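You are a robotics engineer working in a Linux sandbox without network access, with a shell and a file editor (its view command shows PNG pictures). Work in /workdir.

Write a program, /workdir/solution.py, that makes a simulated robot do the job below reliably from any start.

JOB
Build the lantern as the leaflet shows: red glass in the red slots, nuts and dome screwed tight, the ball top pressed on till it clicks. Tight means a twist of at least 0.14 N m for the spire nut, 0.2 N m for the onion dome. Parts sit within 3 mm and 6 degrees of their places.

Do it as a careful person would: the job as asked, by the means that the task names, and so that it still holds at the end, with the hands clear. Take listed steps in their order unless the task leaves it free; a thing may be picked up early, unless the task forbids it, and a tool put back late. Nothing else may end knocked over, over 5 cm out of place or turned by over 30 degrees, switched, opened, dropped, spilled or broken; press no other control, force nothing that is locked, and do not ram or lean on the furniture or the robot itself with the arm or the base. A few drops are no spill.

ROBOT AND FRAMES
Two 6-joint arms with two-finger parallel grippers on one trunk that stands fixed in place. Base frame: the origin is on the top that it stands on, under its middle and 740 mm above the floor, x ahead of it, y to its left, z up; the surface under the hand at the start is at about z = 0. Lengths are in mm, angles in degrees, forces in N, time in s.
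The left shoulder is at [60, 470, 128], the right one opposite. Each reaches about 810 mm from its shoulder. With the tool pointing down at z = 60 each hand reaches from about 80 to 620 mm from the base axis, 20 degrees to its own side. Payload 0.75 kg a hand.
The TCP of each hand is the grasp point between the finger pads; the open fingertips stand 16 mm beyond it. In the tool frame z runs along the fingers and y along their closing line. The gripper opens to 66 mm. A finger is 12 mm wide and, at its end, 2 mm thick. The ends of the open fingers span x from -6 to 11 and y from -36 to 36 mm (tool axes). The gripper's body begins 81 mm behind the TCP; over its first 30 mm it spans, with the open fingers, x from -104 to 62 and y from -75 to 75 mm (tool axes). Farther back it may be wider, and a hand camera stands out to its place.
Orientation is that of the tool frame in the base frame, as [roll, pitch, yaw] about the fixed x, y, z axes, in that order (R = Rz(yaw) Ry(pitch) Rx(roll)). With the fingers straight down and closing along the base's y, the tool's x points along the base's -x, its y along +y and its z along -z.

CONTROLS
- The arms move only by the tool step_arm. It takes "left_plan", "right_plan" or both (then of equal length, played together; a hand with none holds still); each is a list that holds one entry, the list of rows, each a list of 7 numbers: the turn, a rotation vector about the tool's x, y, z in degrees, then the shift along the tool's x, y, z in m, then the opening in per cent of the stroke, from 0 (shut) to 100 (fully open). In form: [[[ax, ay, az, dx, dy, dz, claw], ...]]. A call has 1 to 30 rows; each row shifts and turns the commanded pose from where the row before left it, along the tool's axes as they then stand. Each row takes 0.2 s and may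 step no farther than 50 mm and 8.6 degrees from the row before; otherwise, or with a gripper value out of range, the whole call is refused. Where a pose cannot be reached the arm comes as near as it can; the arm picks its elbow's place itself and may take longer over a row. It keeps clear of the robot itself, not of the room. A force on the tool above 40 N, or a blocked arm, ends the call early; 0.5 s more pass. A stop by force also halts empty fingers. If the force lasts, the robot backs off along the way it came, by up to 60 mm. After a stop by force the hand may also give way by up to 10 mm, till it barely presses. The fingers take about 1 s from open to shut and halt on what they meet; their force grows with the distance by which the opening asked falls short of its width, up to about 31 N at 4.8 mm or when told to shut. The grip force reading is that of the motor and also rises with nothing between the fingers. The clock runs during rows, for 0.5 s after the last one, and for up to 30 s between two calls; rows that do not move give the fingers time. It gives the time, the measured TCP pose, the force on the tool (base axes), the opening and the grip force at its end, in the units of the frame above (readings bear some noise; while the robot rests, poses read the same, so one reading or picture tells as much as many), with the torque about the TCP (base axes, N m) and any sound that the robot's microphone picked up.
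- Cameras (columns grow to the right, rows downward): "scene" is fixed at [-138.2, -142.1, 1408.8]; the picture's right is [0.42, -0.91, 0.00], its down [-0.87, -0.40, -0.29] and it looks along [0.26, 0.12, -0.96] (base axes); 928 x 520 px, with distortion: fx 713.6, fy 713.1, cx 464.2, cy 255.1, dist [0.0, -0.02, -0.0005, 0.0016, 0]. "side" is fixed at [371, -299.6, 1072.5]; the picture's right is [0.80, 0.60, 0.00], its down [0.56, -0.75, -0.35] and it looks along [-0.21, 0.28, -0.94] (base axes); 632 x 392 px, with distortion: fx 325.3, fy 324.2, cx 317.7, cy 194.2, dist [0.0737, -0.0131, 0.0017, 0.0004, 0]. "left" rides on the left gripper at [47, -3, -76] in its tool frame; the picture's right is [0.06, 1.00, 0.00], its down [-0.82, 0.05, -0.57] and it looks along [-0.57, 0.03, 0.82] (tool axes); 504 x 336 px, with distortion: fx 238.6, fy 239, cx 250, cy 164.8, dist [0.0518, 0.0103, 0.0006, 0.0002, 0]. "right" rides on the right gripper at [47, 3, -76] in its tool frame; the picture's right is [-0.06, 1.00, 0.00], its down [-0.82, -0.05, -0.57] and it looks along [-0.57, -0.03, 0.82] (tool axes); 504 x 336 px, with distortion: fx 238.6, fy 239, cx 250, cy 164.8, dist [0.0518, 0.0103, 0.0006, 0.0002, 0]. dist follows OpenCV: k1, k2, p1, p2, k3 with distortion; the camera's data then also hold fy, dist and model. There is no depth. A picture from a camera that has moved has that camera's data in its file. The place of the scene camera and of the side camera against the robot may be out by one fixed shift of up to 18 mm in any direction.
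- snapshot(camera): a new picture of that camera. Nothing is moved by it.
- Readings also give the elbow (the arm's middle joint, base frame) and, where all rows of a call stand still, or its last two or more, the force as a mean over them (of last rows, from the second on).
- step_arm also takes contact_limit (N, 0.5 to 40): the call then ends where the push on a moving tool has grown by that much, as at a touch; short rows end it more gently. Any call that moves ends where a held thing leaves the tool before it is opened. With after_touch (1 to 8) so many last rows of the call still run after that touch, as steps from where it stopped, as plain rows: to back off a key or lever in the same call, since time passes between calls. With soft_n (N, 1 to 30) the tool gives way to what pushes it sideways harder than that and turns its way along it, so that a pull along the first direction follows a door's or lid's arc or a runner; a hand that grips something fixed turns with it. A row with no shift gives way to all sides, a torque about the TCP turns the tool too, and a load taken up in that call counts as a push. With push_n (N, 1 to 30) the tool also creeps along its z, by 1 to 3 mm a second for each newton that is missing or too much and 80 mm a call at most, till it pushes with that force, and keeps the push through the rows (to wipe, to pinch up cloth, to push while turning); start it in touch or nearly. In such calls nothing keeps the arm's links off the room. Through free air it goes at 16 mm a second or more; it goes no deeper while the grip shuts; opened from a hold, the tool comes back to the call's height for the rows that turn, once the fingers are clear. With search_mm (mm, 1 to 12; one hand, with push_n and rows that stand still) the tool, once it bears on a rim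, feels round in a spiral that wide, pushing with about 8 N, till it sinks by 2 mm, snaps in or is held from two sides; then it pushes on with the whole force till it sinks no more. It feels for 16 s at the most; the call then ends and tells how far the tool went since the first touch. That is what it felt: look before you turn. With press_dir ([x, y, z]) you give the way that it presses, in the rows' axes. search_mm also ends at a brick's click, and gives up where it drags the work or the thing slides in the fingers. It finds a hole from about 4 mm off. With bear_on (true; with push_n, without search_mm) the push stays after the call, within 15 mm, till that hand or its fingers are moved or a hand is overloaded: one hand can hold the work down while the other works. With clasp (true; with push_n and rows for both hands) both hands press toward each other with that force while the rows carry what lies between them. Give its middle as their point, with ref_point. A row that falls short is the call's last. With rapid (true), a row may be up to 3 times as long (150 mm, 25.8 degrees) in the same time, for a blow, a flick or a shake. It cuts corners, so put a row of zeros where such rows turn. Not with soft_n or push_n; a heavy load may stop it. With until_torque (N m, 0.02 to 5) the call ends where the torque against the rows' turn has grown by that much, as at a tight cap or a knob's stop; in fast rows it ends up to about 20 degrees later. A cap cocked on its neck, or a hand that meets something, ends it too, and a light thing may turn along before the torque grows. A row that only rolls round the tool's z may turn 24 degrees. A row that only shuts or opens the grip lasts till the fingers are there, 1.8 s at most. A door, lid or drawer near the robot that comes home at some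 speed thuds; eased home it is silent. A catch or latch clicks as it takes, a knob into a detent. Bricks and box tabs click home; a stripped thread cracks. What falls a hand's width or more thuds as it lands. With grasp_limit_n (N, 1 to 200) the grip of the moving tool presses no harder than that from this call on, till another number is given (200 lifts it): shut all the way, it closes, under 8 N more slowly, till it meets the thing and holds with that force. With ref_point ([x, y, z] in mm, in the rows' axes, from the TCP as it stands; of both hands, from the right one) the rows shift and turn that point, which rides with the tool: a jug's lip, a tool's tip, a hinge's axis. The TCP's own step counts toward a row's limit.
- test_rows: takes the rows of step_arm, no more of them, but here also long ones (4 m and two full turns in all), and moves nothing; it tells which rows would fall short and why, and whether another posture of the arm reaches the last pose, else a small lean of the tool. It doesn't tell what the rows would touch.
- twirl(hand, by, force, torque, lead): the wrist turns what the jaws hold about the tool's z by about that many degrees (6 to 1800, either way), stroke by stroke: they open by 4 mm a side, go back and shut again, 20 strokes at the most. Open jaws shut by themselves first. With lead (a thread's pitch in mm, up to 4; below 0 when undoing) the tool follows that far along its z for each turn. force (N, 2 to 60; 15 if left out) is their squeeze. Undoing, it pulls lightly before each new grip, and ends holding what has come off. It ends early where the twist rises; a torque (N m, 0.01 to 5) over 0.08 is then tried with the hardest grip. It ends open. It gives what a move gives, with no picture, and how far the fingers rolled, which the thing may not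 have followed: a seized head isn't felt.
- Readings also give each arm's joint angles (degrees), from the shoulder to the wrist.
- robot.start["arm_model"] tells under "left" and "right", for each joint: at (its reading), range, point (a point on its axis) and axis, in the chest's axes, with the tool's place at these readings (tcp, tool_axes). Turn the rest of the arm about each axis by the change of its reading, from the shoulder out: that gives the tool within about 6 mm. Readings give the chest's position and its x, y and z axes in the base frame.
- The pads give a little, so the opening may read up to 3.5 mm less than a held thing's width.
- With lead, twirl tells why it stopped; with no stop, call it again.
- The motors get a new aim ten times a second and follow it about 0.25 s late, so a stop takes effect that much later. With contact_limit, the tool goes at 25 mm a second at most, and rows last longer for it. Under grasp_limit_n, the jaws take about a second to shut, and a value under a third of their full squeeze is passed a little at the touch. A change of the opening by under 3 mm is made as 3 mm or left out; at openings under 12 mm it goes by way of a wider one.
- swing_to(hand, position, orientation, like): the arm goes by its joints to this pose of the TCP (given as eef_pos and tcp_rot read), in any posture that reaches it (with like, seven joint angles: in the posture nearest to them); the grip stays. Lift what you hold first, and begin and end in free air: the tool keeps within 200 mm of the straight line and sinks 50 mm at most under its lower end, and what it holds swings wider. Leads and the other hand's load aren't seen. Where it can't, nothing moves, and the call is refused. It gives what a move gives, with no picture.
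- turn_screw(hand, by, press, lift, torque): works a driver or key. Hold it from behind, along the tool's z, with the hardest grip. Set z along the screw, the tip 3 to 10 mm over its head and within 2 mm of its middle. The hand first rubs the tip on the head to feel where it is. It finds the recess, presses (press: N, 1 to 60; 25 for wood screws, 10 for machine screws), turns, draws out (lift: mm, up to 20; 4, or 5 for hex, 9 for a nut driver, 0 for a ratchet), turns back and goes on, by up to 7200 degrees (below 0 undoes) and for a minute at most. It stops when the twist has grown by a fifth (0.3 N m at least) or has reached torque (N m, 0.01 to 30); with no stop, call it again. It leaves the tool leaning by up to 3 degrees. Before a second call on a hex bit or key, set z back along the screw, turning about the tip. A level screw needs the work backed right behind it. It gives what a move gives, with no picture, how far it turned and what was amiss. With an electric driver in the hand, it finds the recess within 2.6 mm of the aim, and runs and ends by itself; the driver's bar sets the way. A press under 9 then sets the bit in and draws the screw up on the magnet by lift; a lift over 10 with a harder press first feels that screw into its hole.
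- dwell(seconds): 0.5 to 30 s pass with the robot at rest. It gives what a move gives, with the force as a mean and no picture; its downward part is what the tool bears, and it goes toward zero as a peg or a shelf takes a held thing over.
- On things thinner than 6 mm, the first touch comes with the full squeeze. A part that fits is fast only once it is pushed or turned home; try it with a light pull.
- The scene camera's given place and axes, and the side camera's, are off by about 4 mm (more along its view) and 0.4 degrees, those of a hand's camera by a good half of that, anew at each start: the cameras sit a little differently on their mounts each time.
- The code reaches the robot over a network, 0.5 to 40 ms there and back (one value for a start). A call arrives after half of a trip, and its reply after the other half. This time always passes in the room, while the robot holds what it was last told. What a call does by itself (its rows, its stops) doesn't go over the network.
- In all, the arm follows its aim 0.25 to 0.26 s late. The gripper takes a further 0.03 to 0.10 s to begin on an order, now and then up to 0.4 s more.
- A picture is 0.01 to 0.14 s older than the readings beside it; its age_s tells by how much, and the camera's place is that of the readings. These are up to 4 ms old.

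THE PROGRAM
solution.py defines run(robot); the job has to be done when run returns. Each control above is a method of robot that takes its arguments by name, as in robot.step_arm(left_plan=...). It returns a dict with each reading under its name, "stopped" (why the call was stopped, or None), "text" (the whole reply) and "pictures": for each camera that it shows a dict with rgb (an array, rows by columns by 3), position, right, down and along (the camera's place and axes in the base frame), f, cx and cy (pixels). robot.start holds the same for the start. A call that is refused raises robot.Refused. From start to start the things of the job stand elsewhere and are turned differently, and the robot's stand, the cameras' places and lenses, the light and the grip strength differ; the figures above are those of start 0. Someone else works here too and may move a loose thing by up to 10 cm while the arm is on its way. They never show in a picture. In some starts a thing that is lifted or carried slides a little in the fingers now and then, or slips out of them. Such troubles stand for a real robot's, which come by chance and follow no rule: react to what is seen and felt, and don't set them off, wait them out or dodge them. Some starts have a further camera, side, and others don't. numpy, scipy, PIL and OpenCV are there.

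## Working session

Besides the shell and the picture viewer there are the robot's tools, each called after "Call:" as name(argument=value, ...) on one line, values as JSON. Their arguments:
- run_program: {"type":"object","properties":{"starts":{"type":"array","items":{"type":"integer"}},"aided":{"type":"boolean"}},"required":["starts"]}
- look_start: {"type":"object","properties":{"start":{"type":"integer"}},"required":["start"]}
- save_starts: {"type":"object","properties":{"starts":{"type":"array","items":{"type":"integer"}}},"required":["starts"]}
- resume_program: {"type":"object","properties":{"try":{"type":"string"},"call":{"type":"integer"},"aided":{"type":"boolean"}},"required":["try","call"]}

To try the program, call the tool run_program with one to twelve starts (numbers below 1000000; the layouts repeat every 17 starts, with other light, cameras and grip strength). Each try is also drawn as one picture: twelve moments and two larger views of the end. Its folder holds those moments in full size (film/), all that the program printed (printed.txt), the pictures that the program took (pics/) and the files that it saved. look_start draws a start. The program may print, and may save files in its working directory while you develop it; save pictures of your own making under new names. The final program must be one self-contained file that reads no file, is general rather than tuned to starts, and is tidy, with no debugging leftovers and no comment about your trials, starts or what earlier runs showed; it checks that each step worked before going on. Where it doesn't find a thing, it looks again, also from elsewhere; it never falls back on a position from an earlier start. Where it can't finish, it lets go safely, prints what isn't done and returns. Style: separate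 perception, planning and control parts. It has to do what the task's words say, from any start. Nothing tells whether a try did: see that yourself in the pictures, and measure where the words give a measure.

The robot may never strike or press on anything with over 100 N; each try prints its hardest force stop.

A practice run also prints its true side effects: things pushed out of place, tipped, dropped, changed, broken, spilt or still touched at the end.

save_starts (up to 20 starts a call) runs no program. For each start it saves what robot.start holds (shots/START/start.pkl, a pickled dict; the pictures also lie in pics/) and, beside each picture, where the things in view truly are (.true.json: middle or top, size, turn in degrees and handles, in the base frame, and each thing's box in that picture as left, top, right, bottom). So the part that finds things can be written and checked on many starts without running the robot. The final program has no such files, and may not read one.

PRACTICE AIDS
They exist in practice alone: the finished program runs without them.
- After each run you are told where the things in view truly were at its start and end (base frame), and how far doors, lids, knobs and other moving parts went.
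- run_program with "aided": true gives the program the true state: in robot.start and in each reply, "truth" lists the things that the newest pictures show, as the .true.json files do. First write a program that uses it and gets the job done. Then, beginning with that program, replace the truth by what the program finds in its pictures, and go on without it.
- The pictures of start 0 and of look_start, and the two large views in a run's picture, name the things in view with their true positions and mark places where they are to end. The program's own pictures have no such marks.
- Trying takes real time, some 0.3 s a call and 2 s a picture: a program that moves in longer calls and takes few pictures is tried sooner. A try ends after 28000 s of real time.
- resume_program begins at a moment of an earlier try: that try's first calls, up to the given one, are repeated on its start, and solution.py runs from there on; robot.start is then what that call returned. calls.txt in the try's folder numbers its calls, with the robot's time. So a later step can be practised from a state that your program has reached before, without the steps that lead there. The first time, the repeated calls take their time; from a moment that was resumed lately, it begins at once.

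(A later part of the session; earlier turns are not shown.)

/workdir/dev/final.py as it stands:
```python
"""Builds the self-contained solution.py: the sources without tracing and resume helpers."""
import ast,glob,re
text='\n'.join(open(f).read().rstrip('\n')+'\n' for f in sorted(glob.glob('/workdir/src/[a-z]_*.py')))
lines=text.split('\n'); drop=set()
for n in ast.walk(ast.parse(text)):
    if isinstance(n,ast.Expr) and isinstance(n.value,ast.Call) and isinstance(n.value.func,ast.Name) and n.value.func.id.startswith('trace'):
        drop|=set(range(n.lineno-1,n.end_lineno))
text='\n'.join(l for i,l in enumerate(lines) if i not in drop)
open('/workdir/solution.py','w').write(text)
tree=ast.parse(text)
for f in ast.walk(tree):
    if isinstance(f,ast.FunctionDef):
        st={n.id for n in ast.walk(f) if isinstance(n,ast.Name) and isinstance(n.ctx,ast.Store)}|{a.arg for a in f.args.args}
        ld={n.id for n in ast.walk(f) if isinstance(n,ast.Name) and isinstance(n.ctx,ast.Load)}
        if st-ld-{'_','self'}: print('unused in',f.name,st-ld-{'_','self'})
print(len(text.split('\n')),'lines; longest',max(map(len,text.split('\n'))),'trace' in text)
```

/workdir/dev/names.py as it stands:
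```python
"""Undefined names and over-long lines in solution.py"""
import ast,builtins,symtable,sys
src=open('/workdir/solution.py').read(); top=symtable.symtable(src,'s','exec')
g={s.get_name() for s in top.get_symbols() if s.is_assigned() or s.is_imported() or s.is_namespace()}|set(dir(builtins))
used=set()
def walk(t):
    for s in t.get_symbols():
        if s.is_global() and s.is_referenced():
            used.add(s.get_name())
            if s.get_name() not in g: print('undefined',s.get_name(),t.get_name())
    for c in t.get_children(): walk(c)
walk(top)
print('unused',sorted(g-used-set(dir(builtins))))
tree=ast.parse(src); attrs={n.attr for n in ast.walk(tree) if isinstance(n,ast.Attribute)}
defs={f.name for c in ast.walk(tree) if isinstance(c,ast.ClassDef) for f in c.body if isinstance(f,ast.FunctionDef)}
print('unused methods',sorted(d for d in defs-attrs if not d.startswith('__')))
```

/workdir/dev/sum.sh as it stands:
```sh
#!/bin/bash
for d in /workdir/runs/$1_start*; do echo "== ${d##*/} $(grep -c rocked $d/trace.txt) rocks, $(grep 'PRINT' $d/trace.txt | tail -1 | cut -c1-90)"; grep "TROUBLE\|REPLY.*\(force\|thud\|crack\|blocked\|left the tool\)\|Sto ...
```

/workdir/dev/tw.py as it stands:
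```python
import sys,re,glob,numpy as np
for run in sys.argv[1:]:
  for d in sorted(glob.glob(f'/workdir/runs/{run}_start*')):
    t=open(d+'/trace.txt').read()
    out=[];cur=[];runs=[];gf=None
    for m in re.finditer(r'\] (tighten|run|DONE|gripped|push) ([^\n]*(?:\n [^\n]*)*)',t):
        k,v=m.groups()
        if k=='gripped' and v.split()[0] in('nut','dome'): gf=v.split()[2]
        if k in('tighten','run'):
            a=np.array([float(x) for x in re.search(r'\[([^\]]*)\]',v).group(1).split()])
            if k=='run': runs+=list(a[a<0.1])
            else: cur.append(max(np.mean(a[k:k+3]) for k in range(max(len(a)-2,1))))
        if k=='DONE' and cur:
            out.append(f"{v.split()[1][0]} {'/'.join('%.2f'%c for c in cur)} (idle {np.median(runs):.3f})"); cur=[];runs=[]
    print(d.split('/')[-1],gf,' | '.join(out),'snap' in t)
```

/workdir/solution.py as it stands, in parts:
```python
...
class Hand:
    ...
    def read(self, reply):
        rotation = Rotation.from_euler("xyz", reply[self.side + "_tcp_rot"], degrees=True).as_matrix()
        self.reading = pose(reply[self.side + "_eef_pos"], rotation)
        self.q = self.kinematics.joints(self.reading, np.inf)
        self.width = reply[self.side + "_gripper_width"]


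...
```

Call:
run_program(starts=[113,108,116,117,118,119,120,121,122,123,124,125])

```text
start 113: the program ran to its end; ended at 1398 s after 1118 calls; force stops 0; side effects: none; picture: runs/045_start113/film.png
truly, at the start (base frame, mm): lantern base middle [276.0, -49.0, 63.0], turned -82.0 degrees; candle socket middle [132.0, -223.0, 14.0], turned -175.0 degrees; short candle middle [436.0, -57.0, 29.0], turned 57.0 degrees; lantern column middle [181.0, 404.0, 60.0], turned -84.0 degrees; pierced brass panel middle [324.0, 408.0, 59.0], turned -31.0 degrees; lantern column middle [186.0, 354.0, 60.0], turned -84.0 degrees; red glass panel middle [322.0, 258.0, 59.0], turned -31.0 degrees; lantern column middle [191.0, 304.0, 60.0], turned -84.0 degrees; pierced brass panel middle [323.0, 358.0, 59.0], turned -31.0 degrees; lantern column middle [196.0, 254.0, 60.0], turned -84.0 degrees; red glass panel middle [322.0, 208.0, 59.0], turned -31.0 degrees; lantern column middle [201.0, 205.0, 60.0], turned -84.0 degrees; pierced brass panel middle [323.0, 308.0, 59.0], turned -31.0 degrees; lantern column middle [206.0, 155.0, 60.0], turned -84.0 degrees; red glass panel middle [321.0, 158.0, 59.0], turned -31.0 degrees; lantern roof middle [264.0, -408.0, 14.0], turned 56.0 degrees
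truly, at the end (base frame, mm): lantern base middle [275.0, -52.0, 63.0], turned -83.0 degrees; candle socket middle [274.0, -52.0, 30.0], turned -122.0 degrees; lantern column middle [268.0, 10.0, 64.0], turned 141.0 degrees; pierced brass panel middle [297.0, -4.0, 63.0], turned -23.0 degrees; lantern column middle [218.0, -27.0, 64.0], turned -114.0 degrees; red glass panel middle [244.0, -8.0, 63.0], turned -143.0 degrees; lantern column middle [325.0, -15.0, 64.0], turned -99.0 degrees; pierced brass panel middle [224.0, -59.0, 63.0], turned -83.0 degrees; lantern column middle [225.0, -89.0, 64.0], turned -98.0 degrees; red glass panel middle [328.0, -46.0, 63.0], turned -83.0 degrees; lantern column middle [331.0, -77.0, 64.0], turned -84.0 degrees; pierced brass panel middle [307.0, -96.0, 63.0], turned -143.0 degrees; lantern column middle [282.0, -114.0, 64.0], turned -112.0 degrees; red glass panel middle [254.0, -102.0, 63.0], turned -23.0 degrees; lantern roof middle [275.0, -52.0, 126.0], turned 156.0 degrees; spire nut middle [225.0, -89.0, 129.0], turned -30.0 degrees
troubles 2 | [1118 1398s] PRINT The lantern is built. | [1118 1398s] real 2094.14 cpu 127.39 MB 240

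start 108: the program ran to its end; ended at 1503 s after 1207 calls; force stops 0; side effects: none; picture: runs/045_start108/film.png
truly, at the start (base frame, mm): lantern base middle [287.0, -30.0, 63.0], turned -90.0 degrees; candle socket middle [472.0, -152.0, 14.0], turned -131.0 degrees; short candle middle [433.0, -59.0, 29.0], turned -93.0 degrees; lantern column middle [225.0, 409.0, 60.0], turned -97.0 degrees; pierced brass panel middle [331.0, 350.0, 59.0], turned -7.0 degrees; lantern column middle [219.0, 360.0, 60.0], turned -97.0 degrees; red glass panel middle [391.0, 212.0, 59.0], turned -7.0 degrees; lantern column middle [213.0, 310.0, 60.0], turned -97.0 degrees; pierced brass panel middle [351.0, 304.0, 59.0], turned -7.0 degrees; lantern column middle [207.0, 260.0, 60.0], turned -97.0 degrees; red glass panel middle [411.0, 167.0, 59.0], turned -7.0 degrees; lantern column middle [201.0, 211.0, 60.0], turned -97.0 degrees; pierced brass panel middle [371.0, 258.0, 59.0], turned -7.0 degrees; lantern column middle [194.0, 161.0, 60.0], turned -97.0 degrees; red glass panel middle [431.0, 121.0, 59.0], turned -7.0 degrees; lantern roof middle [234.0, -356.0, 14.0], turned 118.0 degrees
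truly, at the end (base frame, mm): lantern base middle [286.0, -32.0, 63.0], turned -91.0 degrees; candle socket middle [287.0, -33.0, 30.0], turned -116.0 degrees; lantern column middle [288.0, 30.0, 64.0], turned -136.0 degrees; pierced brass panel middle [315.0, 13.0, 63.0], turned -31.0 degrees; lantern column middle [233.0, -1.0, 64.0], turned -138.0 degrees; red glass panel middle [259.0, 14.0, 63.0], turned 29.0 degrees; lantern column middle [341.0, -2.0, 64.0], turned -106.0 degrees; pierced brass panel middle [233.0, -33.0, 63.0], turned -91.0 degrees; lantern column middle [232.0, -63.0, 64.0], turned -123.0 degrees; red glass panel middle [340.0, -34.0, 63.0], turned -91.0 degrees; lantern column middle [340.0, -64.0, 64.0], turned -118.0 degrees; pierced brass panel middle [313.0, -79.0, 63.0], turned -151.0 degrees; lantern column middle [286.0, -94.0, 64.0], turned -106.0 degrees; red glass panel middle [259.0, -79.0, 63.0], turned -31.0 degrees; lantern roof middle [287.0, -32.0, 126.0], turned 149.0 degrees; spire nut middle [288.0, 30.0, 129.0], turned 131.0 degrees
troubles 0 | [1207 1503s] PRINT The lantern is built. | [1207 1503s] real 2283.33 cpu 157.07 MB 242

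start 116: the program ran to its end; ended at 1344 s after 1097 calls; force stops 0; side effects: none; picture: runs/045_start116/film.png
truly, at the start (base frame, mm): lantern base middle [269.0, -35.0, 63.0], turned -89.0 degrees; candle socket middle [524.0, -349.0, 14.0], turned 131.0 degrees; short candle middle [465.0, -115.0, 29.0], turned -127.0 degrees; lantern column middle [245.0, 392.0, 60.0], turned -97.0 degrees; pierced brass panel middle [438.0, 332.0, 59.0], turned -26.0 degrees; lantern column middle [240.0, 342.0, 60.0], turned -97.0 degrees; red glass panel middle [449.0, 183.0, 59.0], turned -26.0 degrees; lantern column middle [234.0, 292.0, 60.0], turned -97.0 degrees; pierced brass panel middle [442.0, 282.0, 59.0], turned -26.0 degrees; lantern column middle [228.0, 243.0, 60.0], turned -97.0 degrees; red glass panel middle [452.0, 133.0, 59.0], turned -26.0 degrees; lantern column middle [222.0, 193.0, 60.0], turned -97.0 degrees; pierced brass panel middle [445.0, 232.0, 59.0], turned -26.0 degrees; lantern column middle [216.0, 143.0, 60.0], turned -97.0 degrees; red glass panel middle [456.0, 83.0, 59.0], turned -26.0 degrees; lantern roof middle [270.0, -329.0, 14.0], turned 109.0 degrees
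truly, at the end (base frame, mm): lantern base middle [269.0, -37.0, 63.0], turned -89.0 degrees; candle socket middle [269.0, -37.0, 30.0], turned 103.0 degrees; short candle middle [269.0, -37.0, 57.0], turned -110.0 degrees; lantern column middle [267.0, 26.0, 64.0], turned -134.0 degrees; pierced brass panel middle [294.0, 11.0, 63.0], turned -30.0 degrees; lantern column middle [214.0, -7.0, 64.0], turned -135.0 degrees; red glass panel middle [241.0, 9.0, 63.0], turned -149.0 degrees; lantern column middle [322.0, -5.0, 64.0], turned -104.0 degrees; pierced brass panel middle [215.0, -39.0, 63.0], turned -89.0 degrees; lantern column middle [216.0, -69.0, 64.0], turned -119.0 degrees; red glass panel middle [325.0, -35.0, 63.0], turned -89.0 degrees; lantern column middle [323.0, -67.0, 64.0], turned -88.0 degrees; pierced brass panel middle [296.0, -83.0, 63.0], turned -149.0 degrees; lantern column middle [270.0, -99.0, 64.0], turned -118.0 degrees; red glass panel middle [244.0, -84.0, 63.0], turned -29.0 degrees; lantern roof middle [269.0, -36.0, 126.0], turned 151.0 degrees
troubles 0 | [1097 1344s] PRINT The lantern is built. | [1097 1344s] real 1996.64 cpu 90.86 MB 244

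start 117: the program ran to its end; ended at 1415 s after 1133 calls; force stops 0; side effects: none; picture: runs/045_start117/film.png
truly, at the start (base frame, mm): lantern base middle [257.0, -23.0, 63.0], turned -83.0 degrees; candle socket middle [428.0, -263.0, 14.0], turned -56.0 degrees; short candle middle [445.0, -93.0, 29.0], turned 45.0 degrees; lantern column middle [228.0, 368.0, 60.0], turned -72.0 degrees; pierced brass panel middle [447.0, 373.0, 59.0], turned -31.0 degrees; lantern column middle [244.0, 320.0, 60.0], turned -72.0 degrees; red glass panel middle [445.0, 223.0, 59.0], turned -31.0 degrees; lantern column middle [260.0, 273.0, 60.0], turned -72.0 degrees; pierced brass panel middle [446.0, 323.0, 59.0], turned -31.0 degrees; lantern column middle [275.0, 225.0, 60.0], turned -72.0 degrees; red glass panel middle [444.0, 173.0, 59.0], turned -31.0 degrees; lantern column middle [291.0, 178.0, 60.0], turned -72.0 degrees; pierced brass panel middle [445.0, 273.0, 59.0], turned -31.0 degrees; lantern column middle [307.0, 130.0, 60.0], turned -72.0 degrees; red glass panel middle [443.0, 123.0, 59.0], turned -31.0 degrees; lantern roof middle [165.0, -303.0, 14.0], turned -85.0 degrees
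truly, at the end (base frame, mm): lantern base middle [248.0, -28.0, 63.0], turned -80.0 degrees; candle socket middle [248.0, -28.0, 30.0], turned 43.0 degrees; short candle middle [247.0, -28.0, 57.0], turned 71.0 degrees; lantern column middle [237.0, 33.0, 64.0], turned -110.0 degrees; pierced brass panel middle [266.0, 22.0, 63.0], turned -20.0 degrees; lantern column middle [189.0, -7.0, 64.0], turned -95.0 degrees; red glass panel middle [212.0, 12.0, 63.0], turned -140.0 degrees; lantern column middle [295.0, 12.0, 64.0], turned -95.0 degrees; pierced brass panel middle [195.0, -36.0, 63.0], turned -80.0 degrees; lantern column middle [201.0, -69.0, 64.0], turned -56.0 degrees; red glass panel middle [301.0, -19.0, 63.0], turned -80.0 degrees; lantern column middle [307.0, -49.0, 64.0], turned -80.0 degrees; pierced brass panel middle [283.0, -69.0, 63.0], turned -140.0 degrees; lantern column middle [259.0, -89.0, 64.0], turned -80.0 degrees; red glass panel middle [231.0, -79.0, 63.0], turned -20.0 degrees; lantern roof middle [249.0, -27.0, 126.0], turned -80.0 degrees
troubles 1 | [1133 1415s] PRINT The lantern is built. | [1133 1415s] real 2188.88 cpu 114.99 MB 248

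start 118: the program ran to its end; ended at 1405 s after 1108 calls; force stops 0; side effects: none; picture: runs/045_start118/film.png
truly, at the start (base frame, mm): lantern base middle [315.0, -3.0, 63.0], turned -90.0 degrees; candle socket middle [460.0, 20.0, 14.0], turned -40.0 degrees; short candle middle [253.0, -223.0, 29.0], turned -79.0 degrees; lantern column middle [310.0, 445.0, 60.0], turned -103.0 degrees; pierced brass panel middle [450.0, 415.0, 59.0], turned -39.0 degrees; lantern column middle [298.0, 396.0, 60.0], turned -103.0 degrees; red glass panel middle [428.0, 267.0, 59.0], turned -39.0 degrees; lantern column middle [287.0, 347.0, 60.0], turned -103.0 degrees; pierced brass panel middle [443.0, 366.0, 59.0], turned -39.0 degrees; lantern column middle [276.0, 298.0, 60.0], turned -103.0 degrees; red glass panel middle [420.0, 217.0, 59.0], turned -39.0 degrees; lantern column middle [265.0, 250.0, 60.0], turned -103.0 degrees; pierced brass panel middle [435.0, 316.0, 59.0], turned -39.0 degrees; lantern column middle [254.0, 201.0, 60.0], turned -103.0 degrees; red glass panel middle [413.0, 168.0, 59.0], turned -39.0 degrees; lantern roof middle [376.0, -374.0, 14.0], turned 36.0 degrees
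truly, at the end (base frame, mm): lantern base middle [315.0, -3.0, 63.0], turned -90.0 degrees; candle socket middle [316.0, -3.0, 30.0], turned 22.0 degrees; short candle middle [316.0, -4.0, 57.0], turned -65.0 degrees; lantern column middle [315.0, 58.0, 64.0], turned -150.0 degrees; pierced brass panel middle [341.0, 44.0, 63.0], turned -30.0 degrees; lantern column middle [261.0, 27.0, 64.0], turned -145.0 degrees; red glass panel middle [288.0, 43.0, 63.0], turned -150.0 degrees; lantern column middle [369.0, 27.0, 64.0], turned -134.0 degrees; pierced brass panel middle [261.0, -5.0, 63.0], turned -90.0 degrees; red glass panel middle [369.0, -4.0, 63.0], turned -90.0 degrees; lantern column middle [369.0, -34.0, 64.0], turned -105.0 degrees; pierced brass panel middle [342.0, -50.0, 63.0], turned -150.0 degrees; lantern column middle [316.0, -65.0, 64.0], turned -106.0 degrees; red glass panel middle [289.0, -47.0, 63.0], turned -30.0 degrees; lantern roof middle [316.0, -3.0, 126.0], turned 150.0 degrees; spire nut middle [315.0, 59.0, 129.0], turned -3.0 degrees
troubles 0 | [1108 1405s] PRINT The lantern is built. | [1108 1405s] real 2164.13 cpu 142.62 MB 241

start 119: the program ran to its end; ended at 1468 s after 1150 calls; force stops 0; side effects: none; picture: runs/045_start119/film.png
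truly, at the start (base frame, mm): lantern base middle [316.0, 15.0, 63.0], turned 88.0 degrees; candle socket middle [166.0, 47.0, 14.0], turned 5.0 degrees; short candle middle [419.0, -112.0, 29.0], turned 112.0 degrees; lantern column middle [184.0, 370.0, 60.0], turned -110.0 degrees; pierced brass panel middle [288.0, 449.0, 59.0], turned -29.0 degrees; lantern column middle [167.0, 323.0, 60.0], turned -110.0 degrees; red glass panel middle [292.0, 299.0, 59.0], turned -29.0 degrees; lantern column middle [150.0, 276.0, 60.0], turned -110.0 degrees; pierced brass panel middle [290.0, 399.0, 59.0], turned -29.0 degrees; lantern column middle [133.0, 229.0, 60.0], turned -110.0 degrees; red glass panel middle [293.0, 249.0, 59.0], turned -29.0 degrees; lantern column middle [116.0, 182.0, 60.0], turned -110.0 degrees; pierced brass panel middle [291.0, 349.0, 59.0], turned -29.0 degrees; lantern column middle [99.0, 135.0, 60.0], turned -110.0 degrees; red glass panel middle [294.0, 199.0, 59.0], turned -29.0 degrees; lantern roof middle [272.0, -191.0, 14.0], turned -112.0 degrees
truly, at the end (base frame, mm): lantern base middle [312.0, 24.0, 63.0], turned 90.0 degrees; candle socket middle [313.0, 24.0, 30.0], turned -23.0 degrees; short candle middle [313.0, 24.0, 57.0], turned 114.0 degrees; lantern column middle [258.0, 55.0, 64.0], turned -135.0 degrees; pierced brass panel middle [285.0, 71.0, 63.0], turned -150.0 degrees; lantern column middle [312.0, 86.0, 64.0], turned -124.0 degrees; red glass panel middle [258.0, 23.0, 63.0], turned -90.0 degrees; lantern column middle [259.0, -7.0, 64.0], turned -102.0 degrees; pierced brass panel middle [285.0, -22.0, 63.0], turned -30.0 degrees; lantern column middle [366.0, 55.0, 64.0], turned -77.0 degrees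; red glass panel middle [340.0, 70.0, 63.0], turned -30.0 degrees; lantern column middle [312.0, -37.0, 64.0], turned -150.0 degrees; pierced brass panel middle [366.0, 25.0, 63.0], turned -90.0 degrees; lantern column middle [366.0, -7.0, 64.0], turned -150.0 degrees; red glass panel middle [339.0, -22.0, 63.0], turned -150.0 degrees; lantern roof middle [313.0, 25.0, 126.0], turned -150.0 degrees
troubles 2 | [1150 1468s] PRINT The lantern is built. | [1150 1468s] real 2242.04 cpu 155.15 MB 244

start 120: the program ran to its end; ended at 1445 s after 1228 calls; force stops 0; side effects: none; picture: runs/045_start120/film.png
truly, at the start (base frame, mm): lantern base middle [295.0, -98.0, 63.0], turned -104.0 degrees; candle socket middle [430.0, -172.0, 14.0], turned -165.0 degrees; short candle middle [460.0, -266.0, 29.0], turned 60.0 degrees; lantern column middle [307.0, 307.0, 60.0], turned -107.0 degrees; pierced brass panel middle [414.0, 297.0, 59.0], turned -29.0 degrees; lantern column middle [293.0, 259.0, 60.0], turned -107.0 degrees; red glass panel middle [417.0, 147.0, 59.0], turned -29.0 degrees; lantern column middle [279.0, 211.0, 60.0], turned -107.0 degrees; pierced brass panel middle [415.0, 247.0, 59.0], turned -29.0 degrees; lantern column middle [264.0, 163.0, 60.0], turned -107.0 degrees; red glass panel middle [418.0, 97.0, 59.0], turned -29.0 degrees; lantern column middle [250.0, 115.0, 60.0], turned -107.0 degrees; pierced brass panel middle [416.0, 197.0, 59.0], turned -29.0 degrees; lantern column middle [236.0, 67.0, 60.0], turned -107.0 degrees; red glass panel middle [419.0, 47.0, 59.0], turned -29.0 degrees; lantern roof middle [257.0, -337.0, 14.0], turned -74.0 degrees
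truly, at the end (base frame, mm): lantern base middle [292.0, -102.0, 63.0], turned -103.0 degrees; lantern column middle [246.0, -60.0, 64.0], turned -148.0 degrees; pierced brass panel middle [239.0, -90.0, 63.0], turned -103.0 degrees; lantern column middle [306.0, -42.0, 64.0], turned -133.0 degrees; red glass panel middle [275.0, -51.0, 63.0], turned 17.0 degrees; lantern column middle [232.0, -121.0, 64.0], turned -160.0 degrees; pierced brass panel middle [329.0, -64.0, 63.0], turned -43.0 degrees; lantern column middle [351.0, -84.0, 64.0], turned -132.0 degrees; red glass panel middle [256.0, -143.0, 63.0], turned -43.0 degrees; lantern column middle [279.0, -163.0, 64.0], turned -126.0 degrees; pierced brass panel middle [309.0, -156.0, 63.0], turned -163.0 degrees; lantern column middle [337.0, -145.0, 64.0], turned -131.0 degrees; red glass panel middle [344.0, -115.0, 63.0], turned 77.0 degrees; lantern roof middle [292.0, -102.0, 126.0], turned -103.0 degrees; spire nut middle [337.0, -144.0, 129.0], turned -22.0 degrees; spire nut middle [305.0, -42.0, 129.0], turned -146.0 degrees
troubles 1 | [1228 1445s] PRINT The lantern is built. | [1228 1445s] real 2233.50 cpu 116.31 MB 244

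start 121: the program ran to its end; ended at 1399 s after 1136 calls; force stops 0; side effects: none; picture: runs/045_start121/film.png
truly, at the start (base frame, mm): lantern base middle [266.0, -19.0, 63.0], turned -93.0 degrees; candle socket middle [398.0, -94.0, 14.0], turned 98.0 degrees; short candle middle [165.0, -350.0, 29.0], turned -128.0 degrees; lantern column middle [248.0, 364.0, 60.0], turned -80.0 degrees; pierced brass panel middle [377.0, 368.0, 59.0], turned -29.0 degrees; lantern column middle [257.0, 314.0, 60.0], turned -80.0 degrees; red glass panel middle [379.0, 218.0, 59.0], turned -29.0 degrees; lantern column middle [266.0, 265.0, 60.0], turned -80.0 degrees; pierced brass panel middle [378.0, 318.0, 59.0], turned -29.0 degrees; lantern column middle [275.0, 216.0, 60.0], turned -80.0 degrees; red glass panel middle [379.0, 168.0, 59.0], turned -29.0 degrees; lantern column middle [284.0, 167.0, 60.0], turned -80.0 degrees; pierced brass panel middle [378.0, 268.0, 59.0], turned -29.0 degrees; lantern column middle [293.0, 118.0, 60.0], turned -80.0 degrees; red glass panel middle [380.0, 118.0, 59.0], turned -29.0 degrees; lantern roof middle [301.0, -295.0, 14.0], turned -89.0 degrees
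truly, at the end (base frame, mm): lantern base middle [265.0, -19.0, 63.0], turned -96.0 degrees; candle socket middle [265.0, -19.0, 30.0], turned 138.0 degrees; short candle middle [266.0, -19.0, 57.0], turned -104.0 degrees; lantern column middle [270.0, 42.0, 64.0], turned -111.0 degrees; pierced brass panel middle [298.0, 26.0, 63.0], turned -36.0 degrees; lantern column middle [214.0, 18.0, 64.0], turned -126.0 degrees; red glass panel middle [242.0, 29.0, 63.0], turned 24.0 degrees; lantern column middle [321.0, 6.0, 64.0], turned -96.0 degrees; pierced brass panel middle [211.0, -15.0, 63.0], turned -96.0 degrees; lantern column middle [208.0, -45.0, 64.0], turned -107.0 degrees; red glass panel middle [318.0, -25.0, 63.0], turned -96.0 degrees; lantern column middle [315.0, -56.0, 64.0], turned -66.0 degrees; pierced brass panel middle [286.0, -68.0, 63.0], turned -155.0 degrees; lantern column middle [259.0, -81.0, 64.0], turned -96.0 degrees; red glass panel middle [235.0, -63.0, 63.0], turned -36.0 degrees; lantern roof middle [265.0, -20.0, 126.0], turned -96.0 degrees
troubles 0 | [1136 1399s] PRINT The lantern is built. | [1136 1399s] real 2086.05 cpu 136.22 MB 239

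start 122: the program ran to its end; ended at 1498 s after 1215 calls; force stops 0; side effects: none; picture: runs/045_start122/film.png
truly, at the start (base frame, mm): lantern base middle [289.0, -57.0, 63.0], turned -94.0 degrees; candle socket middle [137.0, -193.0, 14.0], turned -69.0 degrees; short candle middle [403.0, 50.0, 29.0], turned 24.0 degrees; lantern column middle [300.0, 351.0, 60.0], turned -94.0 degrees; pierced brass panel middle [391.0, 373.0, 59.0], turned -23.0 degrees; lantern column middle [296.0, 301.0, 60.0], turned -94.0 degrees; red glass panel middle [409.0, 224.0, 59.0], turned -23.0 degrees; lantern column middle [293.0, 251.0, 60.0], turned -94.0 degrees; pierced brass panel middle [397.0, 323.0, 59.0], turned -23.0 degrees; lantern column middle [289.0, 202.0, 60.0], turned -94.0 degrees; red glass panel middle [415.0, 174.0, 59.0], turned -23.0 degrees; lantern column middle [286.0, 152.0, 60.0], turned -94.0 degrees; pierced brass panel middle [403.0, 274.0, 59.0], turned -23.0 degrees; lantern column middle [282.0, 102.0, 60.0], turned -94.0 degrees; red glass panel middle [421.0, 125.0, 59.0], turned -23.0 degrees; lantern roof middle [274.0, -342.0, 14.0], turned -1.0 degrees
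truly, at the end (base frame, mm): lantern base middle [289.0, -57.0, 63.0], turned -94.0 degrees; candle socket middle [289.0, -57.0, 30.0], turned -74.0 degrees; lantern column middle [293.0, 5.0, 64.0], turned -139.0 degrees; pierced brass panel middle [319.0, -12.0, 63.0], turned -34.0 degrees; lantern column middle [238.0, -22.0, 64.0], turned -123.0 degrees; red glass panel middle [266.0, -9.0, 63.0], turned 26.0 degrees; lantern column middle [345.0, -30.0, 64.0], turned -109.0 degrees; pierced brass panel middle [235.0, -53.0, 63.0], turned -94.0 degrees; lantern column middle [233.0, -85.0, 64.0], turned -120.0 degrees; red glass panel middle [342.0, -61.0, 63.0], turned -94.0 degrees; lantern column middle [340.0, -92.0, 64.0], turned -106.0 degrees; pierced brass panel middle [312.0, -105.0, 63.0], turned -154.0 degrees; lantern column middle [285.0, -119.0, 64.0], turned -109.0 degrees; red glass panel middle [258.0, -101.0, 63.0], turned -34.0 degrees; lantern roof middle [288.0, -56.0, 126.0], turned 26.0 degrees; spire nut middle [293.0, 5.0, 129.0], turned -90.0 degrees
troubles 1 | [1215 1498s] PRINT The lantern is built. | [1215 1498s] real 2380.97 cpu 121.57 MB 253

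start 123: the program ran to its end; ended at 1427 s after 1124 calls; force stops 0; side effects: none; picture: runs/045_start123/film.png
truly, at the start (base frame, mm): lantern base middle [287.0, -30.0, 63.0], turned -90.0 degrees; candle socket middle [410.0, -54.0, 14.0], turned -37.0 degrees; short candle middle [470.0, -367.0, 29.0], turned 70.0 degrees; lantern column middle [255.0, 371.0, 60.0], turned -87.0 degrees; pierced brass panel middle [448.0, 321.0, 59.0], turned -29.0 degrees; lantern column middle [257.0, 321.0, 60.0], turned -87.0 degrees; red glass panel middle [451.0, 171.0, 59.0], turned -29.0 degrees; lantern column middle [260.0, 271.0, 60.0], turned -87.0 degrees; pierced brass panel middle [449.0, 271.0, 59.0], turned -29.0 degrees; lantern column middle [263.0, 221.0, 60.0], turned -87.0 degrees; red glass panel middle [453.0, 121.0, 59.0], turned -29.0 degrees; lantern column middle [265.0, 171.0, 60.0], turned -87.0 degrees; pierced brass panel middle [450.0, 221.0, 59.0], turned -29.0 degrees; lantern column middle [268.0, 121.0, 60.0], turned -87.0 degrees; red glass panel middle [454.0, 71.0, 59.0], turned -29.0 degrees; lantern roof middle [278.0, -294.0, 14.0], turned 57.0 degrees
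truly, at the end (base frame, mm): lantern base middle [284.0, -33.0, 63.0], turned -89.0 degrees; candle socket middle [284.0, -33.0, 30.0], turned 37.0 degrees; short candle middle [284.0, -33.0, 57.0], turned 113.0 degrees; lantern column middle [283.0, 29.0, 64.0], turned -120.0 degrees; pierced brass panel middle [311.0, 13.0, 63.0], turned -30.0 degrees; lantern column middle [229.0, -3.0, 64.0], turned -120.0 degrees; red glass panel middle [255.0, 12.0, 63.0], turned -150.0 degrees; lantern column middle [337.0, -1.0, 64.0], turned -105.0 degrees; pierced brass panel middle [230.0, -33.0, 63.0], turned -90.0 degrees; lantern column middle [230.0, -65.0, 64.0], turned -98.0 degrees; red glass panel middle [340.0, -33.0, 63.0], turned -89.0 degrees; lantern column middle [338.0, -64.0, 64.0], turned -98.0 degrees; lantern column middle [284.0, -96.0, 64.0], turned -105.0 degrees; red glass panel middle [258.0, -80.0, 63.0], turned -29.0 degrees; lantern roof middle [284.0, -33.0, 126.0], turned 30.0 degrees; spire nut middle [338.0, -63.0, 129.0], turned 142.0 degrees
troubles 2 | [1124 1427s] PRINT The lantern is built. | [1124 1427s] real 2164.33 cpu 158.88 MB 251

start 124: the program ran to its end; ended at 1347 s after 1081 calls; force stops 0; side effects: none; picture: runs/045_start124/film.png
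truly, at the start (base frame, mm): lantern base middle [247.0, -27.0, 63.0], turned -89.0 degrees; candle socket middle [512.0, -415.0, 14.0], turned 11.0 degrees; short candle middle [388.0, -121.0, 29.0], turned -100.0 degrees; lantern column middle [130.0, 351.0, 60.0], turned -62.0 degrees; pierced brass panel middle [373.0, 370.0, 59.0], turned -24.0 degrees; lantern column middle [153.0, 307.0, 60.0], turned -62.0 degrees; red glass panel middle [388.0, 221.0, 59.0], turned -24.0 degrees; lantern column middle [176.0, 263.0, 60.0], turned -62.0 degrees; pierced brass panel middle [378.0, 320.0, 59.0], turned -24.0 degrees; lantern column middle [199.0, 219.0, 60.0], turned -62.0 degrees; red glass panel middle [394.0, 171.0, 59.0], turned -24.0 degrees; lantern column middle [223.0, 174.0, 60.0], turned -62.0 degrees; pierced brass panel middle [383.0, 270.0, 59.0], turned -24.0 degrees; lantern column middle [246.0, 130.0, 60.0], turned -62.0 degrees; red glass panel middle [399.0, 121.0, 59.0], turned -24.0 degrees; lantern roof middle [261.0, -277.0, 14.0], turned -84.0 degrees
truly, at the end (base frame, mm): lantern base middle [245.0, -30.0, 63.0], turned -88.0 degrees; candle socket middle [244.0, -30.0, 30.0], turned -2.0 degrees; short candle middle [245.0, -30.0, 57.0], turned -82.0 degrees; lantern column middle [243.0, 32.0, 64.0], turned -13.0 degrees; pierced brass panel middle [270.0, 17.0, 63.0], turned -28.0 degrees; lantern column middle [190.0, -1.0, 64.0], turned -73.0 degrees; red glass panel middle [215.0, 15.0, 63.0], turned -149.0 degrees; lantern column middle [298.0, 2.0, 64.0], turned -58.0 degrees; pierced brass panel middle [191.0, -34.0, 63.0], turned -88.0 degrees; lantern column middle [192.0, -64.0, 64.0], turned -77.0 degrees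; red glass panel middle [299.0, -30.0, 63.0], turned -88.0 degrees; lantern column middle [299.0, -60.0, 64.0], turned -56.0 degrees; pierced brass panel middle [274.0, -78.0, 63.0], turned -148.0 degrees; lantern column middle [246.0, -92.0, 64.0], turned -72.0 degrees; red glass panel middle [220.0, -78.0, 63.0], turned -28.0 degrees; lantern roof middle [245.0, -30.0, 126.0], turned -88.0 degrees
troubles 1 | [1081 1346s] PRINT The lantern is built. | [1081 1346s] real 2057.49 cpu 123.74 MB 247

start 125: the program ran to its end; ended at 1457 s after 1152 calls; force stops 0; side effects: none; picture: runs/045_start125/film.png
truly, at the start (base frame, mm): lantern base middle [287.0, -30.0, 63.0], turned -90.0 degrees; candle socket middle [472.0, -152.0, 14.0], turned -131.0 degrees; short candle middle [433.0, -59.0, 29.0], turned -93.0 degrees; lantern column middle [225.0, 409.0, 60.0], turned -97.0 degrees; pierced brass panel middle [331.0, 350.0, 59.0], turned -7.0 degrees; lantern column middle [219.0, 360.0, 60.0], turned -97.0 degrees; red glass panel middle [391.0, 212.0, 59.0], turned -7.0 degrees; lantern column middle [213.0, 310.0, 60.0], turned -97.0 degrees; pierced brass panel middle [351.0, 304.0, 59.0], turned -7.0 degrees; lantern column middle [207.0, 260.0, 60.0], turned -97.0 degrees; red glass panel middle [411.0, 167.0, 59.0], turned -7.0 degrees; lantern column middle [201.0, 211.0, 60.0], turned -97.0 degrees; pierced brass panel middle [371.0, 258.0, 59.0], turned -7.0 degrees; lantern column middle [194.0, 161.0, 60.0], turned -97.0 degrees; red glass panel middle [431.0, 121.0, 59.0], turned -7.0 degrees; lantern roof middle [234.0, -356.0, 14.0], turned 118.0 degrees
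truly, at the end (base frame, mm): lantern base middle [284.0, -33.0, 63.0], turned -89.0 degrees; candle socket middle [283.0, -33.0, 30.0], turned -113.0 degrees; short candle middle [284.0, -33.0, 57.0], turned -77.0 degrees; lantern column middle [282.0, 29.0, 64.0], turned -135.0 degrees; pierced brass panel middle [308.0, 15.0, 63.0], turned -29.0 degrees; lantern column middle [230.0, -3.0, 64.0], turned -133.0 degrees; red glass panel middle [256.0, 13.0, 63.0], turned 31.0 degrees; lantern column middle [337.0, -1.0, 64.0], turned -103.0 degrees; pierced brass panel middle [227.0, -34.0, 63.0], turned -89.0 degrees; lantern column middle [231.0, -66.0, 64.0], turned -123.0 degrees; red glass panel middle [337.0, -32.0, 63.0], turned -89.0 degrees; lantern column middle [338.0, -63.0, 64.0], turned -89.0 degrees; pierced brass panel middle [311.0, -79.0, 63.0], turned -149.0 degrees; lantern column middle [285.0, -95.0, 64.0], turned -106.0 degrees; red glass panel middle [259.0, -81.0, 63.0], turned -29.0 degrees; lantern roof middle [283.0, -33.0, 126.0], turned 151.0 degrees
troubles 0 | [1152 1457s] PRINT The lantern is built. | [1152 1457s] real 2247.98 cpu 145.88 MB 240
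```

```bash
cd /workdir && ls && bash dev/sum.sh 045 2>&1 | head -80; python3 dev/tw.py 045 | head -40
```

```text
dev
pics
runs
shots
solution.py
src
start0
== 045_start108 1 rocks, [1207 1503s] PRINT The lantern is built.
== 045_start113 2 rocks, [1118 1398s] PRINT The lantern is built.
[547 686s] TROUBLE the right arm has no clear way [318.7  409.22  59.4 ] ['use', 'park', '_travel2', 'travel'] 
[548 689s] TROUBLE the right arm has no clear way [318.7  409.22  59.4 ] ['look_round', 'close_views', 'use', 'park', '_travel2', 'travel'] 
== 045_start116 3 rocks, [1097 1344s] PRINT The lantern is built.
== 045_start117 3 rocks, [1133 1415s] PRINT The lantern is built.
[641 818s] REPLY step_arm heard: thud | stopped in row 8 (right hand): the held thing left the tool
[642 819s] TROUBLE the right arm was stopped on its way [ 115.26 -118.1   237.74] ['insert', 'bring', '_travel2', 'travel', 'follow'] 
== 045_start118 7 rocks, [1108 1405s] PRINT The lantern is built.
== 045_start119 2 rocks, [1150 1468s] PRINT The lantern is built.
[146 267s] TROUBLE the nut is not where it was [427.9   -8.49   8.83] ['take', 'observe_loose'] 
[472 620s] TROUBLE the panel is not where it was put [263.98  13.85  64.18] ['check_placed'] 
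== 045_start120 4 rocks, [1228 1445s] PRINT The lantern is built.
[756 908s] REPLY step_arm stopped in row 3 (right hand): the held thing left the tool
[757 908s] TROUBLE the nut is not in the right hand [ 120.97 -110.89   39.18] ['take', 'check_width'] 
== 045_start121 2 rocks, [1136 1399s] PRINT The lantern is built.
== 045_start122 0 rocks, [1215 1498s] PRINT The lantern is built.
[559 727s] TROUBLE the right arm has no clear way [392.33 371.61  58.51] ['use', 'park', '_travel2', 'travel'] 
== 045_start123 2 rocks, [1124 1427s] PRINT The lantern is built.
[544 660s] TROUBLE the right arm has no clear way [451.51 315.3   59.53] ['use', 'park', '_travel2', 'travel'] 
[545 662s] TROUBLE the right arm has no clear way [451.51 315.3   59.53] ['look_round', 'close_views', 'use', 'park', '_travel2', 'travel'] 
== 045_start124 2 rocks, [1081 1346s] PRINT The lantern is built.
[533 675s] TROUBLE the nut is not where it was [142.42 112.78   9.62] ['take', 'observe_loose'] 
== 045_start125 2 rocks, [1152 1457s] PRINT The lantern is built.
045_start108 23.70 n 0.19/0.19/0.21 (idle 0.030) | n 0.20 (idle 0.035) | n 0.16/0.25 (idle 0.035) | d 0.38 (idle 0.060) True
045_start113 32.70 n 0.28 (idle 0.020) | n 0.29 (idle 0.020) | n 0.25 (idle 0.030) | d 0.40 (idle 0.060) True
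045_start116 32.60 n 0.25 (idle 0.030) | n 0.24 (idle 0.025) | n 0.24 (idle 0.030) | d 0.45 (idle 0.060) True
045_start117 32.90 n 0.22 (idle 0.050) | n 0.26 (idle 0.040) | n 0.23 (idle 0.020) | d 0.37 (idle 0.060) True
045_start118 32.60 n 0.30 (idle 0.050) | n 0.23 (idle 0.020) | n 0.21 (idle 0.030) | d 0.38 (idle 0.050) True
045_start119 32.80 n 0.23 (idle 0.040) | n 0.25 (idle 0.030) | n 0.27 (idle 0.030) | d 0.10/0.39 (idle 0.060) True
045_start120 33.00 n 0.29 (idle 0.040) | n 0.27 (idle 0.040) | n 0.28 (idle 0.040) | d 0.10/0.35 (idle 0.050) True
045_start121 33.10 n 0.22 (idle 0.030) | n 0.22 (idle 0.030) | n 0.25 (idle 0.020) | d 0.34 (idle 0.060) True
045_start122 23.90 n 0.19/0.19/0.20 (idle 0.030) | n 0.20/0.21 (idle 0.040) | n 0.22 (idle 0.040) | d 0.10/0.38 (idle 0.060) True
045_start123 33.50 n 0.30 (idle 0.030) | n 0.26 (idle 0.030) | n 0.32 (idle 0.040) | d 0.42 (idle 0.060) True
045_start124 23.90 n 0.22 (idle 0.030) | n 0.22 (idle 0.015) | n 0.07/0.22 (idle 0.050) | d 0.39 (idle 0.070) True
045_start125 25.30 n 0.24 (idle 0.050) | n 0.21 (idle 0.030) | n 0.23 (idle 0.030) | d 0.40 (idle 0.060) True
```

```bash
cd /workdir && export OMP_NUM_THREADS=1 OPENBLAS_NUM_THREADS=1 && python3 dev/final.py && python3 dev/names.py; wc -l solution.py; grep -n -i "trace\|open(\|pickle\|imwrite\|\.save\|truth" solution.py | head; grep -n "print(" solution.py; cp solution.py /tmp/clean_046.py; python3 -c "import ast;ast.parse(open('/workdir/solution.py').read())"
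```

```text
2825 lines; longest 127 False
unused ['finger_solids', 'run']
unused methods []
2824 solution.py
1738:            print(f"The {self.side} arm can't be reset here: {refusal}")
1759:                print(f"The {self.side} arm stopped: {reply['stopped'] or 'out of reach'}")
1959:            print(f"Trouble: {failure}.")
2685:                print(failure)
2701:                    print(failure)
2737:                print(f"Trouble: {failure}.")
2823:            print(f"Stopped: {failure}.")
2824:    print("Not fitted: " + ", ".join(job.undone()) if job.undone() else "The lantern is built.")
```

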